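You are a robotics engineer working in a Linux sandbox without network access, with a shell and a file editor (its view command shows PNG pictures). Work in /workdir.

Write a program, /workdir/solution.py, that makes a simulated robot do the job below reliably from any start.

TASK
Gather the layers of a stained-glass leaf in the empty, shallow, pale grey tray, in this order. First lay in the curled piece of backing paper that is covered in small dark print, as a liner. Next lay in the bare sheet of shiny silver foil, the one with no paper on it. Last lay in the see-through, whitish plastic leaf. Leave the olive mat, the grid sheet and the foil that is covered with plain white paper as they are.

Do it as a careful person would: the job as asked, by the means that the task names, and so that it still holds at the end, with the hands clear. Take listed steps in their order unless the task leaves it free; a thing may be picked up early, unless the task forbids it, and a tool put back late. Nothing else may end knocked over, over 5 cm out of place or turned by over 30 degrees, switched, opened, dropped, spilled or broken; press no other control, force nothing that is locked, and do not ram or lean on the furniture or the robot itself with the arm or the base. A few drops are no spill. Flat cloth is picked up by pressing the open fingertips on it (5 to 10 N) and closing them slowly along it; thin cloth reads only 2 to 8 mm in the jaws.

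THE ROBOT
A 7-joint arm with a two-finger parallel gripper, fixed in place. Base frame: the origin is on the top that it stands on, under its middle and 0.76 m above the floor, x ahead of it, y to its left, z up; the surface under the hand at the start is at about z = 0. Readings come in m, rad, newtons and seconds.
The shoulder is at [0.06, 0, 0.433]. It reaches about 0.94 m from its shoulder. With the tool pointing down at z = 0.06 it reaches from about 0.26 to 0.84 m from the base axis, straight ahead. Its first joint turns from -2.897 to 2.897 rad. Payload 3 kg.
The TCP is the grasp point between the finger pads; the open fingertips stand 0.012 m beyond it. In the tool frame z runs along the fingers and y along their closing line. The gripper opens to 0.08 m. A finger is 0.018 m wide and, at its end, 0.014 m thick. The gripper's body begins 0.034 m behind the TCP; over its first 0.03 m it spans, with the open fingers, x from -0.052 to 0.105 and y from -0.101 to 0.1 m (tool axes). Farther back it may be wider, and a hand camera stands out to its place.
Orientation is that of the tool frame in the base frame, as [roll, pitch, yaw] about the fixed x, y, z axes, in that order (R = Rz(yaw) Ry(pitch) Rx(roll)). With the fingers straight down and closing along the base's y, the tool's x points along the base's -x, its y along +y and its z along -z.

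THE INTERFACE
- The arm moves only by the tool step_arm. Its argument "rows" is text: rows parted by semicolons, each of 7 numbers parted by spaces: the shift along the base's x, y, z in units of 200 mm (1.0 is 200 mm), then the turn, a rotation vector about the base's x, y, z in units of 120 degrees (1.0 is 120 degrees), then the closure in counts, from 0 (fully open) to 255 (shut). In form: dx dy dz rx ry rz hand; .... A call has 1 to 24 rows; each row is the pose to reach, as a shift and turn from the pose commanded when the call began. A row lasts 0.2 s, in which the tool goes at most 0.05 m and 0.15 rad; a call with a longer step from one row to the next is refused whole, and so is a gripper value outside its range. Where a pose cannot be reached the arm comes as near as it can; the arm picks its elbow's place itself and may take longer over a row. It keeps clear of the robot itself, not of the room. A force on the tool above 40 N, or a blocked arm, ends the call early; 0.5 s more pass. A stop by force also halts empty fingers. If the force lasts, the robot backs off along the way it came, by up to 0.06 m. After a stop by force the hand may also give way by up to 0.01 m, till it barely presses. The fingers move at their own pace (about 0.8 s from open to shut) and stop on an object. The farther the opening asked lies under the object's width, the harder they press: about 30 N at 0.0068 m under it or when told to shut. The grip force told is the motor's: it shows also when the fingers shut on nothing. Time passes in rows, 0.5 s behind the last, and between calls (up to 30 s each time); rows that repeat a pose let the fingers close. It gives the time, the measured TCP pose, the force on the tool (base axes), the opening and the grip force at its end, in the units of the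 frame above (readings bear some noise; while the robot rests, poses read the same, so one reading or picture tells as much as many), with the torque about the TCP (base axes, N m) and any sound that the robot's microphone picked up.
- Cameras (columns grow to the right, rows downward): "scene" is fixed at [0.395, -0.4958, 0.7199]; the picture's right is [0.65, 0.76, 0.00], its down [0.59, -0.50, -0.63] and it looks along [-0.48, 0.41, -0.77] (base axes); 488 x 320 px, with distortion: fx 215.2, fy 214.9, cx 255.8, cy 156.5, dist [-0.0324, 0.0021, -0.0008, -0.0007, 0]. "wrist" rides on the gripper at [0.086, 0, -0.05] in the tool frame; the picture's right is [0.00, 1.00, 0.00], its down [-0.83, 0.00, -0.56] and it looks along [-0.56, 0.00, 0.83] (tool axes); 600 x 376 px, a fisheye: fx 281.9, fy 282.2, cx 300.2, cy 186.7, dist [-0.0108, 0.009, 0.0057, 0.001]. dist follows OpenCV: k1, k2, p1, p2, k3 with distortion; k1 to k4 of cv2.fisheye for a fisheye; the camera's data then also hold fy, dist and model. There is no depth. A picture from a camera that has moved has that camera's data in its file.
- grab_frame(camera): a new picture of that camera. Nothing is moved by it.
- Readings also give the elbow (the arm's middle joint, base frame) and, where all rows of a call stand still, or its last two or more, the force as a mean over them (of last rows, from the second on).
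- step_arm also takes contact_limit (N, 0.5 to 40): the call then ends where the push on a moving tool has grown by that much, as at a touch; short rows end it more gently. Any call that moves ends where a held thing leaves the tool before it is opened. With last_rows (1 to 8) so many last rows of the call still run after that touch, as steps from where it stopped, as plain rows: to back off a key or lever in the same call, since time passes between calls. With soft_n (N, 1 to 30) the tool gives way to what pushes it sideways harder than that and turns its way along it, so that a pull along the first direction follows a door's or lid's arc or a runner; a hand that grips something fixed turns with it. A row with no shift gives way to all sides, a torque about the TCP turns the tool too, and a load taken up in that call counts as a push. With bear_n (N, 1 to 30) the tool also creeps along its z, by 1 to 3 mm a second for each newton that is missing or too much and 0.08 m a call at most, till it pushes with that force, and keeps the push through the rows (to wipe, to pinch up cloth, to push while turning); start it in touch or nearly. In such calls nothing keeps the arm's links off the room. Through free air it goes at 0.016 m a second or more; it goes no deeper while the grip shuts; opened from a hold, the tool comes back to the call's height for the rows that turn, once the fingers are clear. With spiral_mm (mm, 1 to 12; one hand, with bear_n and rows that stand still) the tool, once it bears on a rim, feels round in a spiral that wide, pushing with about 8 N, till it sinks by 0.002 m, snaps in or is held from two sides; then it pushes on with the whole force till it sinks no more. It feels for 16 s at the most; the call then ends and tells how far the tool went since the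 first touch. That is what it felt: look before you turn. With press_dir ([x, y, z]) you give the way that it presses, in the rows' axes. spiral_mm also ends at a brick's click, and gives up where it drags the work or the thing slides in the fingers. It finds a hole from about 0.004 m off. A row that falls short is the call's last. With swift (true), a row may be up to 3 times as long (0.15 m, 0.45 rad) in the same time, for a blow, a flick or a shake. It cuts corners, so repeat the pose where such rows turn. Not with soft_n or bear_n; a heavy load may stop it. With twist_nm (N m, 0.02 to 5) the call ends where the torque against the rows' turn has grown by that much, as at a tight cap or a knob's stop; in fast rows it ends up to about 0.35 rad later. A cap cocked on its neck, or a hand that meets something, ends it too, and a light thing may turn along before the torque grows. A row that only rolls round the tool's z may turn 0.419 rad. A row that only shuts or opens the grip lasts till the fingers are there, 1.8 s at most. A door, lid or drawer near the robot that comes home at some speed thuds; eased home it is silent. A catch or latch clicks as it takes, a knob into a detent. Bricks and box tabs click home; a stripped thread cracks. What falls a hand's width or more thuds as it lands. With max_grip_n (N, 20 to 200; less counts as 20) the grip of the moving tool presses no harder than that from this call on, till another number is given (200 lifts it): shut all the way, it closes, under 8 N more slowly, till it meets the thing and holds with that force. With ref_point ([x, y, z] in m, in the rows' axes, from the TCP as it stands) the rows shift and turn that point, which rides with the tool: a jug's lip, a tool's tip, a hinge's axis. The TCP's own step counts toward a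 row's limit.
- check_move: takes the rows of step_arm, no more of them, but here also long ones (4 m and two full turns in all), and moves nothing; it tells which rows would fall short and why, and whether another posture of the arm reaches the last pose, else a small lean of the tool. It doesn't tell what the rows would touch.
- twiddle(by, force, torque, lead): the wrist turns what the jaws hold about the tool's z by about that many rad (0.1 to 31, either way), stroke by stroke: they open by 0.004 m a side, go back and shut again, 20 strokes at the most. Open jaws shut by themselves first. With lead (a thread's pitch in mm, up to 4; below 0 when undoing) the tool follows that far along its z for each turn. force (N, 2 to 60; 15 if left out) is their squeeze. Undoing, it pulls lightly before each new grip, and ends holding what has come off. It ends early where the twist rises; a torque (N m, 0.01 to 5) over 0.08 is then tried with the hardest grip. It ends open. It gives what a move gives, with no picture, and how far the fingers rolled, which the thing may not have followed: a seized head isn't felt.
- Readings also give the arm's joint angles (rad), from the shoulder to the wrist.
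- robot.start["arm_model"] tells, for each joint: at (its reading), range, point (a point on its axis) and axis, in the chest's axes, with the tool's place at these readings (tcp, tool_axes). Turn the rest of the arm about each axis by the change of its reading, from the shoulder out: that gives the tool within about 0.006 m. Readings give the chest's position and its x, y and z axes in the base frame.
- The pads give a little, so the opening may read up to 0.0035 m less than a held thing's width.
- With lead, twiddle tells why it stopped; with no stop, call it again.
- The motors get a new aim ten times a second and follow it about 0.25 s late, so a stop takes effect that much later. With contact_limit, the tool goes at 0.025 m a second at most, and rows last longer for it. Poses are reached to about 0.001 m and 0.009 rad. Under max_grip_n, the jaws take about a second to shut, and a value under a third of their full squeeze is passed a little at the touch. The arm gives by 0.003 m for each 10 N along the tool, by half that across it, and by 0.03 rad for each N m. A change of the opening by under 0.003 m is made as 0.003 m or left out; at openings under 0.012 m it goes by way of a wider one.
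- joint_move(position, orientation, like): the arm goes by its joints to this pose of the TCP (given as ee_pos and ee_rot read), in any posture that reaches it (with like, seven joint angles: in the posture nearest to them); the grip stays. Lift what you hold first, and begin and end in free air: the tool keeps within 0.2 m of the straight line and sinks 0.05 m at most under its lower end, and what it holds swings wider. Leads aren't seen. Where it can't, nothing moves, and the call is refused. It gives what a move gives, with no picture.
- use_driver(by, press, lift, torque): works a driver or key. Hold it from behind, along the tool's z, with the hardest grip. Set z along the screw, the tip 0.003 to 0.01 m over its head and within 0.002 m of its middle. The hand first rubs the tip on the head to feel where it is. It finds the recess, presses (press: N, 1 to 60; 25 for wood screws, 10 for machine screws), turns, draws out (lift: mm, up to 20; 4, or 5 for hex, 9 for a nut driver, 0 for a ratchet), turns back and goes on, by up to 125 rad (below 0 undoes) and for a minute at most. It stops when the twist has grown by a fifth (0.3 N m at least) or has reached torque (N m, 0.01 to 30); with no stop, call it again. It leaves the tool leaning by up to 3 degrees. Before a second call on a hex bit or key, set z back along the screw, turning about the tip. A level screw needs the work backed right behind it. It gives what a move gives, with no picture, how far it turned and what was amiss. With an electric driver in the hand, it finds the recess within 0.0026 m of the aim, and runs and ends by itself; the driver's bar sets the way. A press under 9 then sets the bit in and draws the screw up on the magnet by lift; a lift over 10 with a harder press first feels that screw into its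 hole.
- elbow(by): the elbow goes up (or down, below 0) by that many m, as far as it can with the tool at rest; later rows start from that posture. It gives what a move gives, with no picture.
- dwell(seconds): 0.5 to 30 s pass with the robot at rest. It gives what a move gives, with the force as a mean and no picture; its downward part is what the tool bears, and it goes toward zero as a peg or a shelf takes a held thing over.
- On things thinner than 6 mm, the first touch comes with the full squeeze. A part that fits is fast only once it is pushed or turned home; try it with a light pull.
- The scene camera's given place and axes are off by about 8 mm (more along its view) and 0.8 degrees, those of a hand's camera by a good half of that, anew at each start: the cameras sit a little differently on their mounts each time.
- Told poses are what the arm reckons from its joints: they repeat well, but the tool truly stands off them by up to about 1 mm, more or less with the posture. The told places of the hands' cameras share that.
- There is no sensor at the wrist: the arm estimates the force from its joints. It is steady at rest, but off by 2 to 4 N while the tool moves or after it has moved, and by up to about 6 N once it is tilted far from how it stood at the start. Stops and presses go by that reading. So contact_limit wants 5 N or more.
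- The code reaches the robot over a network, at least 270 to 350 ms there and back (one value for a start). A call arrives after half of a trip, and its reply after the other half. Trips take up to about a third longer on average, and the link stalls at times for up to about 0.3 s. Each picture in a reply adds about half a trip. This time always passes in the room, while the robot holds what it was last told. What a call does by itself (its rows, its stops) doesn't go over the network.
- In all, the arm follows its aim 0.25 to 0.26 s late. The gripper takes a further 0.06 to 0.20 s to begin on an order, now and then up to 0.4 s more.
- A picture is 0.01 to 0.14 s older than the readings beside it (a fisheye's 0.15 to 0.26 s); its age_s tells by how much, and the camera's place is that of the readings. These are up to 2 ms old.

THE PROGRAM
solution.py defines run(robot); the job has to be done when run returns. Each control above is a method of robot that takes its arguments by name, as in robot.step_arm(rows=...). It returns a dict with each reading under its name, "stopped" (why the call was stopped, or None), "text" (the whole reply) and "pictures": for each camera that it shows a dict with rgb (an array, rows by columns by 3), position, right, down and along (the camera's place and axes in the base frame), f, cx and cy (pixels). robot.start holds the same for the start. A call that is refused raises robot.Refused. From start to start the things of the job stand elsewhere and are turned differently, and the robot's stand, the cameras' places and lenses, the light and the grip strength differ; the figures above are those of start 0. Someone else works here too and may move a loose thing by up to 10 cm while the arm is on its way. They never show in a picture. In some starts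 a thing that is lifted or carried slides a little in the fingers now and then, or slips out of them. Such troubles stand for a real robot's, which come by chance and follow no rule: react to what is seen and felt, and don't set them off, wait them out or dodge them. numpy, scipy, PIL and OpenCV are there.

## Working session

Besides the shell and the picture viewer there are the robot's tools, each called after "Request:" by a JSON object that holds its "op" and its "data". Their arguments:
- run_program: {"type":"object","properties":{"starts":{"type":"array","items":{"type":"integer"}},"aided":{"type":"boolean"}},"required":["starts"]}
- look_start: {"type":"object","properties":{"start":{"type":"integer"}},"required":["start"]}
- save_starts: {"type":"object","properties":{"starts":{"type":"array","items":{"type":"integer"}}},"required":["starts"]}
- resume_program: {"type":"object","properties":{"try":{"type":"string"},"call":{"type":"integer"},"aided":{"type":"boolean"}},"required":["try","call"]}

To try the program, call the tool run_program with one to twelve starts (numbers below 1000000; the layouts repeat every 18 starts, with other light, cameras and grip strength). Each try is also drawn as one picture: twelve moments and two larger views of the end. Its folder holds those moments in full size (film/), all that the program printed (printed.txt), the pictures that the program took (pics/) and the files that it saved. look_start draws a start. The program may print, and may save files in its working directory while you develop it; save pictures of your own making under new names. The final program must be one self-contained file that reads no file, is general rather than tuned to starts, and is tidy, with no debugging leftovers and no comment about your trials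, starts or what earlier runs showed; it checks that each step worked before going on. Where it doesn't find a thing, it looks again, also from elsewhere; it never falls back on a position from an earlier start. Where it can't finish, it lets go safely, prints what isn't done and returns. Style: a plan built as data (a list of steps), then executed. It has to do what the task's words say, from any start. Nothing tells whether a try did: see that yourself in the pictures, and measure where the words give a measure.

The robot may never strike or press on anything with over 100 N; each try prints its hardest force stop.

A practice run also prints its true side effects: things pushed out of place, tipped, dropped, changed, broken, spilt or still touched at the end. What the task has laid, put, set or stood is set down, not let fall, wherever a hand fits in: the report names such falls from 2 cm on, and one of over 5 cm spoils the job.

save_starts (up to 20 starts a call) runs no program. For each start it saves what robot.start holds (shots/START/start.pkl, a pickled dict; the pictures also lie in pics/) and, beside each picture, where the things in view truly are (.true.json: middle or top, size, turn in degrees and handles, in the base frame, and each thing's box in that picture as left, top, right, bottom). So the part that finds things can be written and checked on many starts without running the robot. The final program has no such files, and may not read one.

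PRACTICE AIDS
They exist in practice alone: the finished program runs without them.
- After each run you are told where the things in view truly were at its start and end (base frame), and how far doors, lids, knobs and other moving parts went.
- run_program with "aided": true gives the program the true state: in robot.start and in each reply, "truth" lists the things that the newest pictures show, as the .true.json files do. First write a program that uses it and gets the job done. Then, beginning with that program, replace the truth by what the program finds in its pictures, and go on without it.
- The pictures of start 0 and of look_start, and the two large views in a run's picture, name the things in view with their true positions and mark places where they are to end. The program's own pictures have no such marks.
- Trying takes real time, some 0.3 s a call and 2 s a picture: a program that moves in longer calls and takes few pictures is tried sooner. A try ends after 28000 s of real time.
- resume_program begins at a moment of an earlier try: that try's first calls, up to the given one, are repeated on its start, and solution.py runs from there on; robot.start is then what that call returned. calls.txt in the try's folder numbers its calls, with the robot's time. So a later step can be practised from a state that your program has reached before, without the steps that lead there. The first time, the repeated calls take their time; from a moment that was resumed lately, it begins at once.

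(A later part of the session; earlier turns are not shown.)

Request:
{"op": "run_program", "data": {"starts": [313,465,309,307], "aided": true}}

```text
start 313: the program ran to its end; ended at 132 s after 67 calls; force stops 0; side effects: none; picture: runs/066_start313/film.png
truly, at the start (base frame, m): printed backing paper middle [0.298, 0.165, 0.004], its own corners [[0.289, 0.118, 0.01], [0.357, 0.119, 0.001], [0.356, 0.213, 0.0], [0.287, 0.212, 0.01]], 77% lying open; marker tray middle [0.205, 0.537, 0.011], turned 1.0 degrees; flat foil piece middle [0.58, 0.1, 0.0], its own corners [[0.514, 0.045, 0.0], [0.653, 0.055, 0.0], [0.646, 0.155, 0.0], [0.507, 0.145, 0.0]], 100% lying open; uncolored acetate leaf middle [0.135, 0.402, 0.0], its own corners [[0.101, 0.393, 0.0], [0.145, 0.367, 0.0], [0.164, 0.41, 0.0], [0.127, 0.436, 0.0]], 100% lying open; bone folder middle [0.263, 0.39, 0.003], turned 8.0 degrees; lid middle [0.39, 0.59, 0.066], turned 0.0 degrees; fine tip cap middle [0.397, 0.35, 0.008], turned 28.0 degrees; alcohol spray bottle trigger middle [0.469, 0.59, 0.18], turned to -0.0 degrees (shut 0.0, open 20.0); fine tip cap middle [0.419, 0.385, 0.007], turned 176.0 degrees; marker middle [0.384, 0.274, 0.008], turned 5.0 degrees; marker middle [0.413, 0.308, 0.008], turned 176.0 degrees; fine tip cap middle [0.437, 0.386, 0.007], turned 9.0 degrees; bead jar middle [0.39, 0.59, 0.034], turned 0.0 degrees; pen pot middle [0.05, 0.585, 0.049], turned 0.0 degrees; grid paper sheet middle [0.198, 0.2, 0.0], its own corners [[-0.018, 0.06, 0.0], [0.414, 0.06, 0.0], [0.414, 0.34, 0.0], [-0.018, 0.34, 0.0]], 100% lying open; marker middle [0.449, 0.31, 0.007], turned 9.0 degrees
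truly, at the end (base frame, m): printed backing paper middle [0.298, 0.165, 0.004], its own corners [[0.289, 0.118, 0.01], [0.357, 0.119, 0.001], [0.356, 0.213, 0.0], [0.287, 0.212, 0.01]], 77% lying open; marker tray middle [0.205, 0.537, 0.011], turned 1.0 degrees; flat foil piece middle [0.584, 0.099, 0.002], its own corners [[0.52, 0.044, 0.002], [0.655, 0.054, 0.0], [0.648, 0.153, 0.002], [0.513, 0.144, 0.003]], 100% lying open; uncolored acetate leaf middle [0.135, 0.402, 0.0], its own corners [[0.101, 0.393, 0.0], [0.145, 0.367, 0.0], [0.164, 0.41, 0.0], [0.127, 0.436, 0.0]], 100% lying open; ink pad middle [0.73, 0.125, 0.008], turned 0.0 degrees; brush tip cap middle [0.478, 0.216, 0.007], turned -176.0 degrees; card with a powdered leaf middle [0.585, 0.275, 0.0], its own corners [[0.635, 0.199, 0.0], [0.64, 0.347, 0.0], [0.535, 0.351, 0.0], [0.53, 0.203, 0.0]], 100% lying open; marker middle [0.475, 0.261, 0.007], turned -176.0 degrees; brush tip cap middle [0.457, 0.265, 0.007], turned 9.0 degrees; brush tip cap middle [0.41, 0.263, 0.008], turned 176.0 degrees; brush tip cap middle [0.377, 0.229, 0.008], turned -23.0 degrees; wood block stamp middle [0.835, 0.09, 0.014], turned 6.0 degrees; felt ink dauber middle [0.83, 0.16, 0.032], turned 0.0 degrees; marker middle [0.449, 0.31, 0.007], turned 9.0 degrees; fine tip cap middle [0.47, 0.338, 0.007], turned -176.0 degrees; marker middle [0.384, 0.274, 0.008], turned 5.0 degrees
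truly, parts that move: alcohol spray bottle trigger turns from 0 (shut) to 20 (open) degrees: -0 at the start, -0 to -0 on the way, -0 at the end

start 465: the program ran to its end; ended at 155 s after 71 calls; force stops 0; side effects: none; picture: runs/066_start465/film.png
truly, at the start (base frame, m): printed backing paper middle [0.298, 0.165, 0.004], its own corners [[0.289, 0.118, 0.01], [0.357, 0.119, 0.001], [0.356, 0.213, 0.0], [0.287, 0.212, 0.01]], 77% lying open; marker tray middle [0.214, 0.562, 0.011], turned -85.0 degrees; flat foil piece middle [0.58, 0.1, 0.0], its own corners [[0.514, 0.045, 0.0], [0.653, 0.055, 0.0], [0.646, 0.155, 0.0], [0.507, 0.145, 0.0]], 100% lying open; uncolored acetate leaf middle [0.135, 0.402, 0.0], its own corners [[0.101, 0.393, 0.0], [0.145, 0.367, 0.0], [0.164, 0.41, 0.0], [0.127, 0.436, 0.0]], 100% lying open; embossing folder cover middle [-0.3, 0.422, 0.049], turned to -0.0 degrees (shut 0.0, open 99.0); pencil middle [-0.07, 0.4, 0.004], turned 80.0 degrees; press bed middle [-0.3, 0.425, 0.04], slid to 0.0 (shut 0.0, open 0.23); eraser middle [-0.12, 0.285, 0.006], turned 15.0 degrees; glue bottle middle [-0.05, 0.6, 0.088], turned 0.0 degrees; glue stick middle [-0.12, 0.61, 0.049], turned 0.0 degrees; press crank middle [-0.415, 0.299, 0.103], turned to 0.0 degrees (shut 0.0, open 360.0); press roller middle [-0.415, 0.425, 0.071], turned to 0.0 degrees (shut 0.0, open 360.0); tape dispenser middle [-0.27, 0.595, 0.036], turned 0.0 degrees; pen pot middle [0.05, 0.585, 0.049], turned 0.0 degrees; cream card middle [-0.105, 0.14, 0.0], its own corners [[-0.05, 0.068, 0.0], [-0.055, 0.216, 0.0], [-0.16, 0.212, 0.0], [-0.155, 0.064, 0.0]], 100% lying open; embossing press middle [-0.415, 0.425, 0.059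], turned 0.0 degrees
truly, at the end (base frame, m): printed backing paper middle [0.298, 0.165, 0.004], its own corners [[0.289, 0.118, 0.01], [0.357, 0.119, 0.001], [0.356, 0.213, 0.0], [0.287, 0.212, 0.01]], 77% lying open; marker tray middle [0.214, 0.562, 0.011], turned -85.0 degrees; flat foil piece middle [0.588, 0.101, 0.006], its own corners [[0.527, 0.047, 0.018], [0.657, 0.054, 0.005], [0.653, 0.153, 0.012], [0.517, 0.145, 0.015]], 100% lying open; uncolored acetate leaf middle [0.135, 0.402, 0.0], its own corners [[0.101, 0.393, 0.0], [0.145, 0.367, 0.0], [0.164, 0.41, 0.0], [0.127, 0.436, 0.0]], 100% lying open; ink pad middle [0.73, 0.125, 0.008], turned 0.0 degrees; brush tip cap middle [0.478, 0.216, 0.007], turned -176.0 degrees; card with a powdered leaf middle [0.585, 0.275, 0.0], its own corners [[0.635, 0.199, 0.0], [0.64, 0.347, 0.0], [0.535, 0.351, 0.0], [0.53, 0.203, 0.0]], 100% lying open; marker middle [0.475, 0.261, 0.007], turned -176.0 degrees; brush tip cap middle [0.457, 0.265, 0.007], turned 9.0 degrees; brush tip cap middle [0.41, 0.263, 0.008], turned 176.0 degrees; wood block stamp middle [0.835, 0.09, 0.014], turned 6.0 degrees; brush tip cap middle [0.377, 0.229, 0.008], turned -23.0 degrees; felt ink dauber middle [0.83, 0.16, 0.032], turned 0.0 degrees; marker middle [0.449, 0.31, 0.007], turned 9.0 degrees; fine tip cap middle [0.47, 0.338, 0.007], turned -176.0 degrees; marker middle [0.384, 0.274, 0.008], turned 5.0 degrees
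truly, parts that move: embossing folder cover turns from 0 (shut) to 99 (open) degrees: -0 at the start, -0 to -0 on the way, -0 at the end; press bed slides from 0 (shut) to 230 (open) mm: 0 at the start, 0 to 0 on the way, 0 at the end; press crank turns from 0 (shut) to 360 (open) degrees: 0 at the start, 0 to 0 on the way, 0 at the end; press roller turns from 0 (shut) to 360 (open) degrees: 0 at the start, 0 to 0 on the way, 0 at the end

start 309: the program ran to its end; ended at 129 s after 66 calls; force stops 0; side effects: none; picture: runs/066_start309/film.png
truly, at the start (base frame, m): printed backing paper middle [0.298, 0.165, 0.004], its own corners [[0.289, 0.118, 0.01], [0.357, 0.119, 0.001], [0.356, 0.213, 0.0], [0.287, 0.212, 0.01]], 77% lying open; marker tray middle [0.207, 0.527, 0.011], turned -175.0 degrees; flat foil piece middle [0.58, 0.1, 0.0], its own corners [[0.514, 0.045, 0.0], [0.653, 0.055, 0.0], [0.646, 0.155, 0.0], [0.507, 0.145, 0.0]], 100% lying open; uncolored acetate leaf middle [0.135, 0.402, 0.0], its own corners [[0.101, 0.393, 0.0], [0.145, 0.367, 0.0], [0.164, 0.41, 0.0], [0.127, 0.436, 0.0]], 100% lying open; marker middle [0.475, 0.261, 0.007], turned -176.0 degrees; marker middle [0.449, 0.31, 0.007], turned 9.0 degrees; fine tip cap middle [0.47, 0.338, 0.007], turned -176.0 degrees; brush tip cap middle [0.457, 0.265, 0.007], turned 9.0 degrees; marker middle [0.413, 0.308, 0.008], turned 176.0 degrees; brush tip cap middle [0.41, 0.263, 0.008], turned 176.0 degrees; marker middle [0.384, 0.274, 0.008], turned 5.0 degrees; fine tip cap middle [0.397, 0.35, 0.008], turned 28.0 degrees; brush tip cap middle [0.478, 0.216, 0.007], turned -176.0 degrees; fine tip cap middle [0.437, 0.386, 0.007], turned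 9.0 degrees; fine tip cap middle [0.419, 0.385, 0.007], turned 176.0 degrees; alcohol spray bottle trigger middle [0.469, 0.59, 0.18], turned to -0.0 degrees (shut 0.0, open 20.0)
truly, at the end (base frame, m): printed backing paper middle [0.298, 0.165, 0.004], its own corners [[0.289, 0.118, 0.01], [0.357, 0.119, 0.001], [0.356, 0.213, 0.0], [0.287, 0.212, 0.01]], 77% lying open; marker tray middle [0.207, 0.527, 0.011], turned -175.0 degrees; flat foil piece middle [0.584, 0.101, 0.004], its own corners [[0.521, 0.046, 0.005], [0.656, 0.056, 0.002], [0.649, 0.156, 0.004], [0.514, 0.144, 0.013]], 100% lying open; uncolored acetate leaf middle [0.135, 0.402, 0.0], its own corners [[0.101, 0.393, 0.0], [0.145, 0.367, 0.0], [0.164, 0.41, 0.0], [0.127, 0.436, 0.0]], 100% lying open; ink pad middle [0.73, 0.125, 0.008], turned 0.0 degrees; brush tip cap middle [0.478, 0.216, 0.007], turned -176.0 degrees; card with a powdered leaf middle [0.585, 0.275, 0.0], its own corners [[0.635, 0.199, 0.0], [0.64, 0.347, 0.0], [0.535, 0.351, 0.0], [0.53, 0.203, 0.0]], 100% lying open; marker middle [0.475, 0.261, 0.007], turned -176.0 degrees; brush tip cap middle [0.457, 0.265, 0.007], turned 9.0 degrees; brush tip cap middle [0.41, 0.263, 0.008], turned 176.0 degrees; brush tip cap middle [0.377, 0.229, 0.008], turned -23.0 degrees; wood block stamp middle [0.835, 0.09, 0.014], turned 6.0 degrees; felt ink dauber middle [0.83, 0.16, 0.032], turned 0.0 degrees; marker middle [0.449, 0.31, 0.007], turned 9.0 degrees; marker middle [0.384, 0.274, 0.008], turned 5.0 degrees; marker middle [0.413, 0.308, 0.008], turned 176.0 degrees
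truly, parts that move: alcohol spray bottle trigger turns from 0 (shut) to 20 (open) degrees: -0 at the start, -0 to -0 on the way, -0 at the end

start 307: the program ran to its end; ended at 131 s after 67 calls; force stops 0; side effects: none; picture: runs/066_start307/film.png
truly, at the start (base frame, m): printed backing paper middle [0.298, 0.115, 0.004], its own corners [[0.289, 0.068, 0.01], [0.357, 0.069, 0.001], [0.356, 0.163, 0.0], [0.287, 0.162, 0.01]], 77% lying open; marker tray middle [0.2, 0.505, 0.011], turned 94.0 degrees; flat foil piece middle [0.58, 0.05, 0.0], its own corners [[0.514, -0.005, 0.0], [0.653, 0.005, 0.0], [0.646, 0.105, 0.0], [0.507, 0.095, 0.0]], 100% lying open; uncolored acetate leaf middle [0.135, 0.352, 0.0], its own corners [[0.101, 0.343, 0.0], [0.145, 0.317, 0.0], [0.164, 0.36, 0.0], [0.127, 0.386, 0.0]], 100% lying open; fine tip cap middle [0.47, 0.288, 0.007], turned -176.0 degrees; marker middle [0.449, 0.26, 0.007], turned 9.0 degrees; marker middle [0.475, 0.211, 0.007], turned -176.0 degrees; brush tip cap middle [0.457, 0.215, 0.007], turned 9.0 degrees; marker middle [0.413, 0.258, 0.008], turned 176.0 degrees; fine tip cap middle [0.437, 0.336, 0.007], turned 9.0 degrees; fine tip cap middle [0.419, 0.335, 0.007], turned 176.0 degrees; fine tip cap middle [0.397, 0.3, 0.008], turned 28.0 degrees; brush tip cap middle [0.41, 0.213, 0.008], turned 176.0 degrees; marker middle [0.384, 0.224, 0.008], turned 5.0 degrees; brush tip cap middle [0.478, 0.166, 0.007], turned -176.0 degrees; alcohol spray bottle trigger middle [0.469, 0.54, 0.18], turned to -0.0 degrees (shut 0.0, open 20.0)
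truly, at the end (base frame, m): printed backing paper middle [0.298, 0.115, 0.004], its own corners [[0.289, 0.068, 0.01], [0.357, 0.069, 0.001], [0.356, 0.163, 0.0], [0.287, 0.162, 0.01]], 77% lying open; marker tray middle [0.2, 0.505, 0.011], turned 94.0 degrees; flat foil piece middle [0.587, 0.05, 0.003], its own corners [[0.525, -0.003, 0.001], [0.654, 0.004, 0.002], [0.647, 0.102, 0.005], [0.523, 0.097, 0.003]], 100% lying open; uncolored acetate leaf middle [0.135, 0.352, 0.0], its own corners [[0.101, 0.343, 0.0], [0.145, 0.317, 0.0], [0.164, 0.36, 0.0], [0.127, 0.386, 0.0]], 100% lying open; ink pad middle [0.73, 0.075, 0.008], turned 0.0 degrees; brush tip cap middle [0.478, 0.166, 0.007], turned -176.0 degrees; card with a powdered leaf middle [0.585, 0.225, 0.0], its own corners [[0.635, 0.149, 0.0], [0.64, 0.297, 0.0], [0.535, 0.301, 0.0], [0.53, 0.153, 0.0]], 100% lying open; marker middle [0.475, 0.211, 0.007], turned -176.0 degrees; brush tip cap middle [0.457, 0.215, 0.007], turned 9.0 degrees; brush tip cap middle [0.41, 0.213, 0.008], turned 176.0 degrees; brush tip cap middle [0.377, 0.179, 0.008], turned -23.0 degrees; wood block stamp middle [0.835, 0.04, 0.014], turned 6.0 degrees; felt ink dauber middle [0.83, 0.11, 0.032], turned 0.0 degrees; marker middle [0.449, 0.26, 0.007], turned 9.0 degrees; fine tip cap middle [0.47, 0.288, 0.007], turned -176.0 degrees; marker middle [0.384, 0.224, 0.008], turned 5.0 degrees
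truly, parts that move: alcohol spray bottle trigger turns from 0 (shut) to 20 (open) degrees: -0 at the start, -0 to -0 on the way, -0 at the end
```

```bash
cd /workdir && for d in runs/066_*; do echo "## $d"; grep -vE "^    up|^==|back" $d/trials.txt; done
```

```text
## runs/066_start307
    pleat w28.8 g0 F3 top23 o0.86 [[-50,-50,0],[48,-51,0],[52,49,0],[-48,51,0]]
    shut w1.7 g19 F-1 top24 o0.78 [[-49,-51,1],[46,-49,0],[44,50,0],[-50,50,0]]
    END E 0 w50.1 g0 F-1 top15 o1.0 [[-65,-50,1],[65,-49,1],[64,51,2],[-67,49,0]]
    pleat w28.7 g2 F8 top24 o0.74 [[-44,-50,0],[47,-48,0],[45,50,3],[-44,49,0]]
    shut w1.7 g22 F-1 top25 o0.74 [[-46,-49,0],[46,-50,0],[46,49,4],[-44,50,0]]
    END E 1 w49.8 g0 F-0 top9 o1.0 [[-65,-48,1],[69,-50,2],[70,48,6],[-62,51,3]]
    pleat w28.4 g0 F4 top22 o0.88 [[-61,-49,0],[47,-50,0],[46,49,4],[-57,50,0]]
    shut w1.7 g22 F-1 top23 o0.76 [[-47,-50,0],[44,-51,0],[45,48,5],[-45,49,0]]
    END E 2 w49.7 g0 F-1 top14 o1.0 [[-61,-50,1],[69,-51,2],[68,47,5],[-56,50,3]]
## runs/066_start309
    pleat w29.5 g0 F7 top23 o0.85 [[-50,-51,0],[51,-50,0],[51,49,0],[-50,50,0]]
    shut w1.8 g22 F-0 top24 o0.76 [[-49,-50,0],[45,-50,0],[47,49,0],[-47,51,0]]
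    END E 0 w49.7 g0 F-2 top9 o1.0 [[-68,-49,1],[69,-51,1],[70,49,0],[-68,51,1]]
    pleat w30.2 g0 F4 top22 o0.93 [[-60,-50,0],[49,-50,0],[50,50,0],[-61,50,0]]
    shut w1.8 g24 F-0 top24 o0.77 [[-48,-49,0],[46,-50,0],[46,49,2],[-47,51,0]]
    END E 1 w49.7 g0 F-0 top22 o1.0 [[-66,-49,8],[69,-49,3],[69,51,5],[-63,47,22]]
    pleat w30.2 g0 F7 top23 o0.83 [[-50,-48,0],[46,-50,0],[49,50,3],[-49,52,2]]
    shut w1.8 g23 F-1 top26 o0.81 [[-47,-49,6],[46,-49,0],[46,51,1],[-48,51,5]]
    END E 2 w49.7 g0 F-1 top13 o1.0 [[-66,-49,5],[69,-49,2],[70,51,4],[-66,49,13]]
## runs/066_start313
    pleat w29.6 g1 F8 top23 o0.85 [[-50,-51,0],[51,-50,0],[51,50,0],[-50,50,0]]
    shut w1.7 g22 F0 top24 o0.74 [[-51,-48,0],[43,-52,0],[47,48,0],[-46,50,0]]
    END E 0 w49.8 g0 F-1 top10 o1.0 [[-69,-49,2],[67,-55,2],[72,45,2],[-65,51,0]]
    pleat w29.9 g0 F7 top23 o0.81 [[-47,-51,0],[48,-50,0],[49,50,0],[-48,49,0]]
    shut w1.7 g15 F-1 top25 o0.78 [[-46,-51,1],[47,-49,0],[46,51,0],[-48,49,0]]
    END E 1 w49.8 g0 F0 top10 o1.0 [[-65,-51,1],[71,-49,2],[70,51,1],[-67,48,0]]
    pleat w29.6 g0 F7 top21 o0.91 [[-61,-48,0],[53,-51,0],[57,49,0],[-58,52,0]]
    shut w1.7 g16 F0 top24 o0.78 [[-47,-50,0],[46,-48,0],[44,51,0],[-49,50,0]]
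    END E 2 w49.5 g0 F0 top9 o1.0 [[-66,-51,2],[69,-47,0],[67,52,2],[-68,50,3]]
## runs/066_start465
    pleat w29.2 g0 F5 top23 o0.83 [[-50,-50,0],[50,-50,0],[50,50,0],[-50,50,0]]
    shut w1.7 g26 F-2 top24 o0.78 [[-46,-50,0],[47,-51,0],[48,50,0],[-46,50,0]]
    END E 0 w49.3 g0 F-1 top22 o0.98 [[-57,-45,18],[69,-50,0],[72,50,1],[-62,50,3]]
    pleat w29.6 g1 F5 top23 o0.78 [[-44,-47,15],[46,-51,0],[46,49,2],[-47,48,1]]
    shut w1.7 g26 F-1 top25 o0.77 [[-41,-49,14],[49,-50,0],[46,49,0],[-46,46,1]]
    END E 1 w49.6 g0 F-2 top15 o1.0 [[-65,-52,9],[69,-49,6],[68,50,1],[-68,45,11]]
    pleat w29.2 g0 F4 top23 o0.8 [[-46,-46,15],[48,-50,1],[48,50,0],[-48,49,2]]
    shut w1.7 g26 F-2 top25 o0.76 [[-42,-49,11],[46,-51,0],[49,48,0],[-44,51,7]]
    END E 2 w50.3 g0 F0 top20 o1.0 [[-63,-48,18],[67,-52,5],[71,47,12],[-65,50,15]]
```

```bash
cd /workdir; ls; wc -l src/*.py; cat src/e_layers.py
```

```text
__pycache__
dev
per
pics
runs
shots
sol_065.py
solution.py
src
src_bak1
src_bak2
src_bak3
src_bak4
src_bak5
src_bak6
start0
   47 src/a_head.py
  147 src/b_geo.py
   52 src/b_geo2.py
  209 src/c_find.py
  221 src/d_hand.py
  284 src/e_layers.py
   65 src/f_plan.py
 1025 total
# ---------------------------------------------------------------- the layers

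class Layer:
    """A sheet on its way into the tray.

    `pose` is where it was last seen. `grip` is the hand's pose where it took the sheet, for as long
    as the sheet may be in the jaws, and `goal` the hand's pose for laying it in. `spot` is where it
    came to lie, in the tray's axes.
    """

    way_out = np.zeros(2)

    def __init__(self, bench, below=None):
        self.bench, self.hand, self.below = bench, bench.hand, below
        self.pose = self.view = self.grip = self.goal = self.tray = self.spot = None
        self.doubted = False

    def locate(self):
        self.bench.straighten()
        self.pose, self.view = self.bench.locate(self.find, self.look_heights, self.pose)

    def reach_down(self, grip, opening, z):
        self.hand.go(grip.centre, 0.06, grip.angle, opening, max_grip_n=FULL_GRIP)
        self.hand.lower(z)
        self.grip = grip

    def left_behind(self, view):
        return self.find(view, self.pose.centre, 0.1).rating >= 0.5

    def pick_up(self):
        self.grasp()
        self.hand.persist(self.hand.pose().centre + self.way_out, self.carry_height, step=0.02)
        view = self.bench.look()
        if self.left_behind(view) or not self.in_hand(view):
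            raise Setback("it did not come along")

    def between_neighbours(self, goal, sweep=0.0):
        """Shift the hand's goal sideways till its body clears the things by the tray, even `sweep` to the right."""
        places = find_neighbours(self.below.view, self.below.tray)
        along, across = goal.offset(places[~self.bench.tray.covers(places, TRAY_SIZE)]).T
        beside = across[abs(along) < 0.04]
        right, left = beside[beside < 0].max(initial=-1), beside[beside > 0].min(initial=1)
        return Pose(goal.at(0.0, np.clip(0.0, right + HALF_BODY + sweep, left - HALF_BODY)), goal.angle)

    def carry(self):
        """Bring the sheet over the tray, following that if it has been moved."""
        for _ in range(4):
            self.goal = self.goal_in(self.bench.tray)
            view = self.bench.look_at(self.bench.tray.centre, self.carry_height, self.goal.angle)
            if not self.in_hand(view):
                raise Setback("it does not show in the hand")
            if self.bench.tray_stays(view):
                return
            self.hand.go(z=TRAY_VIEW_HEIGHT)
            self.bench.locate_tray()
        raise Setback("the tray does not stay in sight")

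    def set_down(self, pose):
        self.hand.go(pose.centre, yaw=pose.angle, step=0.02)
        self.hand.lower(self.release_height)
        self.release()
        self.grip = None

    def lay(self):
        """Let go only after a last look at the tray. One doubt is settled from higher up."""
        self.hand.go(self.goal.centre, yaw=self.goal.angle, step=0.02)
        self.hand.lower(self.last_look_height)
        if not self.doubted and not self.bench.tray_stays(self.bench.look()):
            self.doubted = True
            raise Setback("the tray does not show where it stood")
        self.set_down(self.goal)

    def withdraw(self):
        self.hand.rise(0.07)
        self.hand.go(z=max(self.hand.aim[2], 0.1), opening=OPEN)

    def lies_in_tray(self):
        """Look into the tray and, where the sheet does not show, once more from lower down."""
        self.withdraw()
        for z in (TRAY_VIEW_HEIGHT, TRAY_VIEW_HEIGHT - 0.03):
            self.view = self.bench.locate_tray(z)
            self.tray = self.bench.tray
            pose = self.find_in_tray()
            if pose:
                self.spot = self.tray.offset(pose.centre)
                return True
        return False

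    def check(self):
        if not self.lies_in_tray():
            self.goal = None
            raise Setback("it does not show there")

    def recover(self):
        """Get clear after a setback, and give the step to go on with. In doubt, the jaws open low down."""
        self.hand.rise(self.carry_height)
        if self.grip:
            view = self.bench.look()
            if not self.left_behind(view):
                if self.in_hand(view):
                    return self.carry
                self.set_down(self.goal or self.grip)
        self.withdraw()
        carried, self.grip, self.goal = self.goal, None, None
        return self.check if carried and self.lies_in_tray() else self.locate

    def give_up(self):
        """Lay the sheet back where it came from."""
        self.hand.rise(self.carry_height)
        if self.grip:
            self.set_down(Pose(self.grip.centre + self.way_out, self.grip.angle))
        self.withdraw()
        self.hand.go(z=TRAY_VIEW_HEIGHT)


class Paper(Layer):
    """The paper is taken by its curl, which stands up from the table."""

    find = staticmethod(find_paper)
    look_heights, carry_height, last_look_height, release_height = (0.18, 0.13), 0.105, 0.03, 0.021
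    way_out = np.array([0.02, 0.0])
    on_curl = (-0.0465, -0.029)

    def grip_on(self, face):
        return Pose(face.at(*self.on_curl), nearest_turn(face.angle + 90, AHEAD, 180))

    def get_at_curl(self):
        """Take a posture that reaches the curl with some room to spare. Tells whether there is one."""
        grip = self.grip_on(self.pose)
        outward = grip.centre - SHOULDER
        if np.linalg.norm(outward) > NEAR_THE_FOOT:
            return True
        with suppress(self.bench.robot.Refused):
            self.hand.swing(self.hand.aim[:2], self.hand.aim[2], self.hand.aim[3], ELBOW_ASIDE)
        return self.hand.reaches([(SHOULDER + 0.97 * outward, z, grip.angle) for z in (0.06, 0.04, 0.019)])

    def draw_near(self):
        """Where the curl lies too near the robot, hook one finger behind it and draw the paper out."""
        for _ in range(3):
            if self.get_at_curl():
                return
            yaw = self.pose.angle + 158
            hook = Pose(self.pose.at(-0.078, 0.0) - OPEN / 2 * unit(yaw + 90), self.pose.angle)
            self.hand.go(hook.at(0.04, 0.0), 0.07, yaw, OPEN)
            self.hand.go(hook.centre, 0.035, step=0.02)
            self.hand.lower(0.0195)
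            self.hand.go(hook.at(0.036, -0.006), step=0.005)
            self.hand.go(z=0.04, step=0.01)
            self.locate()
        raise Setback("its curl stays out of reach")

    def grasp(self):
        self.reach_down(self.grip_on(self.pose), 0.055, 0.019)
        self.hand.persist(opening=0.006, rows=12)
        self.hand.lift_off()

    def in_hand(self, view):
        """Print shows just before the pad on whose side the face lay."""
        hand, side = self.hand.pose(), np.sign(self.grip.offset(self.pose.centre)[1])
        chart = Chart(view, hand.centre, 0.04, self.hand.height() - FINGERTIP, 0.0005, whole=True)
        before_pad = Pose(hand.at(-0.014, 0.012 * side), hand.angle)
        return chart.mean(ground(chart) - chart.light, before_pad, (0.012, 0.022)) > 0.035

    def goal_in(self, tray):
        """The curl goes to the near side, which leaves the flat face for the other layers."""
        face = Pose(tray.at(0.002, -0.002), tray.angle)
        return Pose(face.at(*self.on_curl), nearest_turn(face.angle + self.grip.angle - self.pose.angle, AHEAD, 360))

    def release(self):
        self.hand.persist(opening=0.043, rows=8)

    def find_in_tray(self):
        face = find_paper(self.view, self.tray.centre, 0.08)
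        whole = Pose(face.at(-CURL_WIDTH / 2, 0.0), face.angle)
        inside = self.bench.tray_holds(whole, np.add(PRINT_SIZE, (CURL_WIDTH, 0.0)) - 0.02)
        return face if face.rating >= 0.8 and inside else None


class Foil(Layer):
    """The foil is pinched up in a pleat, which is smoothed out again in the tray."""

    find = staticmethod(find_foil)
    look_heights, carry_height, last_look_height, release_height = (0.17, 0.17), 0.1, 0.05, 0.02

    def grasp(self):
        """The fingertips leave the table before they shut, and shut gently, so that the pleat stays square."""
        self.reach_down(Pose(self.pose.centre, nearest_turn(self.pose.angle + 90, AHEAD, 180)), 0.066, 0.015)
        self.hand.stroke(0.0028, self.grip.centre, opening=0.018, rows=16)
        self.hand.persist(z=self.hand.height() + 0.0028, step=0.002)
        self.hand.persist(opening=0.0, rows=4, max_grip_n=GENTLE_GRIP)
        self.hand.lift_off()

    def in_hand(self, view):
        """The pleat keeps the jaws from shutting."""
        return 0.0007 < self.hand.reading["gripper_width"] < 0.008

    def goal_in(self, tray):
        """The foil goes on the paper's face, clear of the curl and of the tray's walls."""
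        room = np.subtract(TRAY_INSIDE, FOIL_SIZE[::-1]) / 2 - 0.015
        spot = np.clip(self.below.spot + [0.016, 0.0], -room, room)
        return self.between_neighbours(Pose(tray.at(*spot), tray.angle))

    def release(self):
        self.hand.persist(z=0.0175)
        self.hand.persist(opening=0.012, rows=2)

    def smooth(self):
        """Press the fingertips on both sides of the pleat and draw them apart."""
        self.hand.move(rows=8, bear_n=9)
        for opening in (0.03, 0.05):
            self.hand.move(opening=opening, rows=5, bear_n=9)

    def find_in_tray(self):
        foil = find_foil_in_tray(self.view, self.tray, self.below.view, self.below.tray)
        return foil if foil.rating >= 1 else None


class Leaf(Layer):
    """One finger stands on the table; the other slides the leaf against it, until it arches between them."""

    look_heights, carry_height, last_look_height, release_height = (0.17, 0.11), 0.065, 0.045, 0.036

    def find(self, view, centre, radius):
        return find_leaf(view, centre, radius, self.bench.tray)

    def draw_clear(self):
        """Where the leaf lies against or on another thing, draw it onto bare table under the fingertips."""
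        for _ in range(3):
            chart, taken = find_obstacles(self.view, self.pose, self.bench.tray)
            gaps = cv2.distanceTransform((~taken).astype("u1"), cv2.DIST_L2, 5) * chart.step - LEAF_RADIUS
            ways = (chart.places() - self.pose.centre).reshape(-1, 2)
            x, y = ways[np.argmax(np.minimum(gaps, 0.012).ravel() - 0.15 * np.hypot(*ways.T))]
            if gaps[chart.half, chart.half] > 0.006 or np.hypot(x, y) < 0.004:
                return
            leaf = Pose(self.pose.centre, np.degrees(np.arctan2(y, x)))
            self.hand.go(leaf.at(0.008, 0.0), 0.06, nearest_turn(leaf.angle, AHEAD, 180), 0.014)
            self.hand.lower(0.015)
            self.hand.stroke(0.0025, leaf.at(0.009 + np.hypot(x, y), 0.0), opening=0.014, rows=6)
            self.withdraw()
            self.locate()

    def free_side(self):
        """The direction in which a finger has room on the table beside the leaf, within the arm's reach."""
        chart, taken = find_obstacles(self.view, self.pose, self.bench.tray)

        def hindrance(side):
            finger = Pose(self.pose.centre + (LEAF_RADIUS + 0.01) * unit(side), side)
            return chart.mean(taken, finger, (0.024, 0.028)) + abs(side) / 500

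        for side in sorted(range(-120, 181, 15), key=hindrance):
            if self.hand.reaches([(self.pose.centre, 0.06, 90 + side / 2), (self.pose.centre, 0.01, 90 + side)]):
                return side
        raise Setback("it lies out of reach")

    def grasp(self):
        leaf = Pose(self.pose.centre, self.free_side())
        self.hand.roll = 1.0        # so that the standing finger touches first and the leaf cannot pass under it
        self.reach_down(Pose(leaf.at(0.0075, 0.0), leaf.angle + 90), 0.054, 0.015)
        self.hand.stroke(0.0035, leaf.at(0.0225, 0.0), opening=0.018, rows=6, ease=0.7)
        self.hand.lift_off()

    def in_hand(self, view):
        """The arch presses on the pads, or veins show somewhere between them."""
        hand = self.hand.pose()
        chart = Chart(view, hand.centre, 0.05, self.hand.height(), 0.0005, whole=True)
        lines = veins(chart)
        between = [Pose(hand.at(along, 0.0), hand.angle) for along in np.arange(-0.012, 0.025, 0.006)]
        veined = any(chart.mean(lines, spot, (0.012, 0.01)) > 0.065 for spot in between)
        return veined or self.hand.reading["gripper_force"] > 0.8

    def goal_in(self, tray):
        """The leaf goes on the middle of the foil, allowing for the way it springs out as it is let go."""
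        return self.between_neighbours(Pose(tray.at(*self.below.spot + [0.0, 0.008]), tray.angle), sweep=0.026)

    def release(self):
        """Lay the leaf down about its hanging edge; then only the finger at its other edge gives way."""
        self.hand.persist(self.hand.pose().at(0.0, -0.01), 0.022, step=0.003)
        self.hand.persist(self.hand.pose().at(0.0, -0.016), opening=0.05, rows=8)

    def find_in_tray(self):
        leaf = find_leaf_in_tray(self.view, self.tray, self.below.view, self.below.tray)
        return leaf if leaf.rating >= 1 and self.bench.tray_holds(leaf, (LEAF_RADIUS * 1.4,) * 2) else None
```

```bash
cd /workdir; cat src/a_head.py src/d_hand.py src/f_plan.py; cat dev/b.sh; cat dev/x_foil.py
```

```text
"""Lay the printed backing paper, the bare foil and the clear leaf into the tray, in that order.

Everything is found in pictures of the wrist camera, redrawn as charts seen from straight above.
Lengths are in metres and angles in degrees. The hand always points down; its yaw is the direction
in which its camera looks, and its jaws close across that direction.
"""
import itertools
from collections import Counter, namedtuple
from contextlib import suppress
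from dataclasses import dataclass

import cv2
import numpy as np
from scipy.optimize import least_squares
from scipy.spatial.transform import Rotation

# The things.
TRAY_SIZE, TRAY_INSIDE, TRAY_HEIGHT = (0.19, 0.18), (0.176, 0.176), 0.022
PRINT_SIZE, CURL_WIDTH, CURL_HEIGHT = (0.068, 0.094), 0.033, 0.009
FOIL_SIZE = (0.14, 0.10)
LEAF_RADIUS = 0.033

# The robot.
OPEN = 0.08
GENTLE_GRIP, FULL_GRIP = 20, 200      # in newtons
FINGERTIP = 0.012                     # how far the fingertips stand below the TCP
HALF_BODY = 0.106                     # the room that the gripper's body needs on either side
SHOULDER = np.array([0.06, 0.0])
REACH = (0.3, 0.7)                    # from the shoulder's axis, with the hand raised to look
AHEAD = 90.0                          # the yaw that looks across the table
HOME = (0.36, 0.30), 0.3, AHEAD       # a pose well clear of everything
UPRIGHT = [0.8, -0.1, 0.0, 2.6, 0.0, 0.7, -0.8]     # the joint angles there, with the elbow up
NEAR_THE_FOOT = 0.245                 # nearer to the shoulder's axis, the table is reached in this posture:
ELBOW_ASIDE = [-1.0, -0.7, 2.0, 2.9, 1.7, 0.6, -2.2]

# The way home for a forearm that lies behind the robot's mast: back round it, and over the shoulder.
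ROUND_THE_MAST = [((-0.30, 0.38), 0.3, 0), ((-0.43, 0.14), 0.35, 60), ((-0.25, -0.04), 0.6, 90),
                  ((0.24, 0.06), 0.68, 90), HOME]

# Where the hand goes to look over the table, with its yaw.
SURVEY_HEIGHT, TRAY_VIEW_HEIGHT = 0.27, 0.17
LOOKOUTS = [((0.20, 0.42), 90), ((0.36, 0.22), 150), ((0.42, 0.10), 90), ((0.45, 0.15), 20),
            ((0.55, 0.00), 90), ((0.50, 0.32), 70), ((0.28, 0.40), 130), ((0.05, 0.38), 90)]

RETRIES = 7                           # for each thing


# ---------------------------------------------------------------- the arm and its camera

class Setback(Exception):
    """A step did not work."""


class Hand:
    """The gripper, moved to whole poses. `aim` is its commanded x, y, z, yaw and opening."""

    def __init__(self, robot):
        self.robot, self.reading, self.roll = robot, robot.start, 0.0
        self.aim = np.array([0.0, 0.0, 0.0, AHEAD, self.reading["gripper_width"]])
        self.adopt()

    def adopt(self):
        """Go on from the measured pose."""
        self.turn = Rotation.from_euler("xyz", self.reading["ee_rot"])
        yaw = self.turn.as_euler("ZXY", degrees=True)[0]
        self.aim[:4] = *self.reading["ee_pos"], nearest_turn(yaw, self.aim[3], 360)

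    def pose(self):
        return Pose(self.aim[:2].copy(), self.aim[3])

    def height(self):
        return self.reading["ee_pos"][2]

    def turn_for(self, yaw):
        return Rotation.from_euler("ZXY", [yaw, self.roll, 180], degrees=True)

    def rows(self, aims):
        lines = []
        for *place, yaw, opening in aims:
            shift = (place - self.aim[:3]) / 0.2
            turn = (self.turn_for(yaw) * self.turn.inv()).as_rotvec(degrees=True) / 120
            counts = round(255 * np.clip(1 - opening / OPEN, 0, 1))
            lines.append(" ".join(f"{value:.5f}" for value in (*shift, *turn)) + f" {counts}")
        return "; ".join(lines)

    def reaches(self, way):
        aims = [[*xy, z, yaw, self.aim[4]] for xy, z, yaw in way]
        return "would fall short" not in self.robot.check_move(rows=self.rows(aims))

    def send(self, aims, options):
        self.reading = self.robot.step_arm(rows=self.rows(aims), **options)
        jaws_moved = aims[-1][4] != self.aim[4]
        self.aim, self.turn = aims[-1].copy(), self.turn_for(aims[-1][3])
        done = not self.reading["stopped"] and "out of reach" not in self.reading["text"]
        if not done or "bear_n" in options:
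            self.adopt()
        if not done and jaws_moved:
            self.aim[4] = self.reading["gripper_width"]
        return done

    def move(self, xy=(None, None), z=None, yaw=None, opening=None, step=0.04, rows=1, **options):
        """Go straight there, in at least so many rows. Tells whether the arm got through."""
        goal = np.array([now if new is None else new for now, new in zip(self.aim, (*xy, z, yaw, opening))])
        way = goal - self.aim
        count = int(np.ceil(max(rows, np.linalg.norm(way[:3]) / step, abs(way[3]) / 6.5)))
        aims = np.linspace(self.aim, goal, count + 1)[1:]
        return all(self.send(aims[first:first + 24], options) for first in range(0, count, 24))

    def go(self, *goal, **options):
        """A move that has to get through."""
        if not self.move(*goal, **options):
            raise Setback(self.reading["stopped"] or "the place is out of reach")

    def swing(self, xy, z, yaw, like):
        """Go there by the joints, into the posture nearest to the given one."""
        orientation = self.turn_for(yaw).as_euler("xyz").tolist()
        self.reading = self.robot.joint_move(position=[*xy, z], orientation=orientation, like=like)
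        self.adopt()
        if self.reading["stopped"]:
            raise Setback(self.reading["stopped"])

    def persist(self, *goal, **options):
        """A small move on the table, taken up again where the jolt of a fingertip or a sheet stops it."""
        if not any(self.move(*goal, **options) for _ in range(3)):
            self.go(*goal, **options)

    def lower(self, z):
        """Go straight down, gently enough to stop on whatever may be in the way. A late touch is eased off."""
        if self.move(z=z, step=0.005, contact_limit=10):
            return
        if self.height() > z + 0.004:
            raise Setback(self.reading["stopped"] or "the place is out of reach")
        self.go(z=self.height() + 0.001)

    def press(self, give):
        """Set the fingertips slowly on what lies just under them. Tells whether the arm gives by that much."""
        for _ in range(6):
            if abs(self.height() - give - self.aim[2]) < 0.0005:
                return True
            if not self.move(z=self.height() - give, step=0.0007):
                break
        return False

    def stroke(self, give, xy, opening, rows, ease=0.0):
        """Slide the fingertips pressed on a sheet, easing the press by a share on the way.

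        Where a jolt stops the arm short of the goal, it goes on with a lighter press.
        """
        for lighter in give * 0.8 ** np.arange(5):
            done = self.press(lighter) and self.move(xy, self.aim[2] + lighter * ease, opening=opening, rows=rows)
            if done or max(np.linalg.norm(self.aim[:2] - xy), abs(self.aim[4] - opening)) < 0.003:
                self.aim[4] = opening
                return
        raise Setback("the fingertips do not slide")

    def lift_off(self):
        """Leave the table slowly, and go on from the pose that is measured in free air."""
        self.persist(z=self.height() + 0.013, step=0.004)
        self.adopt()
        self.roll = 0.0

    def rise(self, z):
        """Go straight up to at least that height."""
        if self.height() < 0.04:
            self.lift_off()
        self.roll = 0.0
        self.move(z=max(self.aim[2], z), step=0.02)


class Bench:
    """What the robot knows of the table, and how it looks for things there."""

    def __init__(self, robot):
        self.robot, self.hand = robot, Hand(robot)
        self.mount, self.views = np.zeros(6), []
        self.tray = None

    def look(self, *pose):
        """Take a picture at rest, from that pose or as near to it as the arm reaches."""
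        if pose and not self.hand.move(*pose) and self.hand.reading["stopped"]:
            raise Setback(self.hand.reading["stopped"])
        self.hand.move()
        return View(self.robot.grab_frame(camera="wrist")["pictures"]["wrist"], self.mount)

    def look_at(self, centre, z, yaw=AHEAD):
        outward = centre - 0.01 * unit(yaw) - SHOULDER
        distance = np.linalg.norm(outward)
        return self.look(SHOULDER + outward * np.clip(distance, *REACH) / distance, z, yaw)

    def straighten(self):
        """With its elbow swung aside, the arm loses reach and its forearm needs more room."""
        if abs(self.hand.reading["joint angles"][2]) > 0.6:
            self.hand.rise(SURVEY_HEIGHT)
            for pose in next(filter(self.hand.reaches, ([HOME], ROUND_THE_MAST)), [HOME]):
                self.hand.move(*pose)
            with suppress(self.robot.Refused):
                self.hand.swing(*HOME, UPRIGHT)

    def survey(self):
        """Look over the table, and learn from the overlaps how the camera truly sits."""
        self.hand.go(z=SURVEY_HEIGHT, opening=OPEN)
        self.views, self.mount[:] = [], 0.0
        for xy, yaw in LOOKOUTS:
            self.views.append(self.look(xy, SURVEY_HEIGHT, yaw))
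            middle = np.mean([view.middle() for view in self.views], axis=0)
            if len(self.views) >= 4 and fit_mount(self.views, self.mount, middle) >= 50:
                return
        raise Setback("the views of the table do not agree")

    def sightings(self, find):
        """Where a thing may be: by the survey, and then by new looks from every lookout."""
        def search(view):
            return find(view, view.middle(), 0.35)

        yield max(map(search, self.views), key=lambda pose: pose.rating)
        for xy, yaw in LOOKOUTS:
            yield search(self.look(xy, SURVEY_HEIGHT, yaw))

    def locate(self, find, heights, last=None):
        """Find a thing and make sure of it from the given heights. Gives its pose and the last view."""
        yaws = itertools.cycle((AHEAD, AHEAD - 45, AHEAD, AHEAD + 45))
        for pose in itertools.chain([last] if last else [], self.sightings(find)):
            if pose.rating < 1:
                continue
            yaw = next(yaws)
            for z in heights:
                view = self.look_at(pose.centre, z, yaw)
                pose = find(view, pose.centre, 0.12)
                if pose.rating < 1:
                    self.hand.go(z=heights[0])
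                    break
            else:
                return pose, view
        raise Setback("it is nowhere to be seen")

    def sight_tray(self):
        tray = next((pose for pose in self.sightings(find_tray) if pose.rating >= 1.3), None)
        if not tray:
            raise Setback("it is nowhere to be seen")
        self.note_tray(tray)

    def locate_tray(self, z=TRAY_VIEW_HEIGHT):
        """Look down into the tray. Gives that view."""
        tray, view = self.locate(find_tray, [z], self.tray)
        self.note_tray(tray)
        return view

    def note_tray(self, tray):
        angle = nearest_turn(tray.angle, self.tray.angle if self.tray else AHEAD, 90)
        self.tray = Pose(tray.centre, angle, tray.rating)

    def tray_stays(self, view):
        """Whether a view shows the tray where it stood, and about as well there as anywhere else."""
        there, anywhere = fit_tray(view, self.tray, 0.006), find_tray(view, self.tray.centre, 0.12)
        return there.rating > max(0.4, anywhere.rating - 0.12)

    def tray_holds(self, pose, size):
        """Whether all of a rectangle lies within the tray."""
        corners = [pose.at(x * size[0], y * size[1]) for x, y in itertools.product((-0.5, 0.5), repeat=2)]
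        return bool(self.tray.covers(np.array(corners), TRAY_INSIDE).all())

    def recover(self):
        return self.straighten

    def give_up(self):
        """Looking leaves nothing in the hand."""


# ---------------------------------------------------------------- the plan

Step = namedtuple("Step", "words owner action")


def build_plan(bench):
    paper = Paper(bench)
    foil = Foil(bench, below=paper)
    leaf = Leaf(bench, below=foil)
    return [
        Step("bring the elbow up", bench, bench.straighten),
        Step("look over the table", bench, bench.survey),
        Step("find the tray", bench, bench.sight_tray),

        Step("find the printed paper", paper, paper.locate),
        Step("bring the paper within reach", paper, paper.draw_near),
        Step("pick up the paper", paper, paper.pick_up),
        Step("carry the paper to the tray", paper, paper.carry),
        Step("lay the paper in", paper, paper.lay),
        Step("see the paper lie in the tray", paper, paper.check),

        Step("find the bare foil", foil, foil.locate),
        Step("pick up the foil", foil, foil.pick_up),
        Step("carry the foil to the tray", foil, foil.carry),
        Step("lay the foil in", foil, foil.lay),
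        Step("smooth the foil out", foil, foil.smooth),
        Step("see the foil lie in the tray", foil, foil.check),

        Step("find the plastic leaf", leaf, leaf.locate),
        Step("draw the leaf onto bare table", leaf, leaf.draw_clear),
        Step("pick up the leaf", leaf, leaf.pick_up),
        Step("carry the leaf to the tray", leaf, leaf.carry),
        Step("lay the leaf in", leaf, leaf.lay),
        Step("see the leaf lie in the tray", leaf, leaf.check),
    ]


def execute(plan, troubles):
    """Work through the plan, taking up again after a setback. Gives the steps that are left."""
    actions, setbacks = [step.action for step in plan], Counter()
    index, recovering = 0, False
    while index < len(plan) and setbacks[plan[index].owner] <= RETRIES:
        step = plan[index]
        try:
            if recovering:
                index, recovering = actions.index(step.owner.recover()), False
            else:
                step.action()
                index += 1
        except troubles as trouble:
            print(f"Could not {step.words}: {trouble}")
            setbacks[step.owner] += 1
            recovering = True
    return plan[index:]


def run(robot):
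    bench, troubles = Bench(robot), (Setback, robot.Refused)
    left = execute(build_plan(bench), troubles)
    if not left:
        print("The paper, the foil and the leaf lie in the tray.")
        return
    with suppress(*troubles):
        left[0].owner.give_up()
    print("Not done:", "; ".join(step.words for step in left))
#!/bin/bash
cd /workdir; cat src/*.py "$@" > solution.py; python -m py_compile solution.py && python -m pyflakes solution.py 2>/dev/null; wc -l solution.py

# ===== experiment: repeated foil pinches (aided)
class _R:
    def __init__(s, r): s.r, s.start, s.Refused, s.T = r, r.start, r.Refused, {}; s.note(r.start)
    def note(s, rep):
        for t in rep.get('truth') or []: s.T[t['name']] = t
        return rep
    def step_arm(s, **k): return s.note(s.r.step_arm(**k))
    def grab_frame(s, **k): return s.note(s.r.grab_frame(**k))
    def check_move(s, **k): return s.r.check_move(**k)
    def joint_move(s, **k): return s.note(s.r.joint_move(**k))
    def foil(s): return s.T['flat foil piece']
def foil_pose(R):
    c = np.array(R.foil()['own_corners'])[:, :2]; d = c[1] - c[0] + c[2] - c[3]
    return Pose(c.mean(0), np.degrees(np.arctan2(d[1], d[0])))
def st(R, h, pose):
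    t = R.foil(); c = np.array(t['own_corners'])
    loc = np.column_stack([pose.offset(c[:, :2]), c[:, 2]])
    return f"w{h.reading['gripper_width']*1e3:.1f} g{h.reading['gripper_force']:.0f} F{h.reading['wrist_force'][2]:.0f} top{t['top_z']*1e3:.0f} o{t['lies_open']} " + str(np.round(loc*1e3).astype(int).tolist()).replace(' ', '')
def run(robot):
    R = _R(robot); b = Bench(R); h = b.hand; b.straighten()
    rng = np.random.default_rng(int(abs(robot.start['ee_pos'][0])*1e4 + robot.start['pictures']['wrist']['f']*1e3))
    out = open('trials.txt', 'w')
    def say(*a): print(*a, file=out, flush=True)
    h.go(z=0.27); h.go((0.55, 0.05), 0.2, 90)
    names = list(VARIANTS); k0 = rng.integers(len(names))
    for n in range(N_TRIALS):
        try:
            pose = foil_pose(R); name = names[(n + k0) % len(names)]; V = VARIANTS[name]
            if R.foil()['lies_open'] < 0.97: break
            grip = Pose(pose.centre + rng.normal(0, 0.001, 2), nearest_turn(pose.angle + 90 + rng.normal(0, 1), AHEAD, 180))
            h.go(grip.centre, 0.04, grip.angle, V['w0']); h.move(z=0.015, step=0.005)
            say('==', n, name, st(R, h, pose))
            V['pinch'](h, grip, lambda tag: say('   ', tag, st(R, h, pose)))
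            h.lift_off(); h.persist(z=0.1, step=0.02); say('    up', st(R, h, pose))
            h.go(grip.centre + [-0.05, 0.1]); h.go(grip.centre); say('    back', st(R, h, pose))
            h.go(z=0.025, step=0.01); h.lower(0.0155); h.persist(z=0.0135); h.persist(opening=0.012, rows=2)
            h.move(rows=8, bear_n=9)
            for opening in (0.03, 0.05): h.move(opening=opening, rows=5, bear_n=9)
            h.rise(0.04); say('    END', name, n, st(R, h, pose))
        except (Setback, robot.Refused) as e:
            say('ERR', e); h.rise(0.04)
def staged(h, grip, log):
    w = h.aim[4]
    for o in (w - 0.02, w - 0.04, 0.012, 0.0):
        if o < 0.012 and o > 0 or o >= h.aim[4] - 0.003: continue
        h.stroke(0.0028, grip.centre, opening=o, rows=4); log(f'{o*1e3:.0f}')
def plain(h, grip, log):
    h.stroke(0.0028, grip.centre, opening=0.0, rows=12); log('shut')
```

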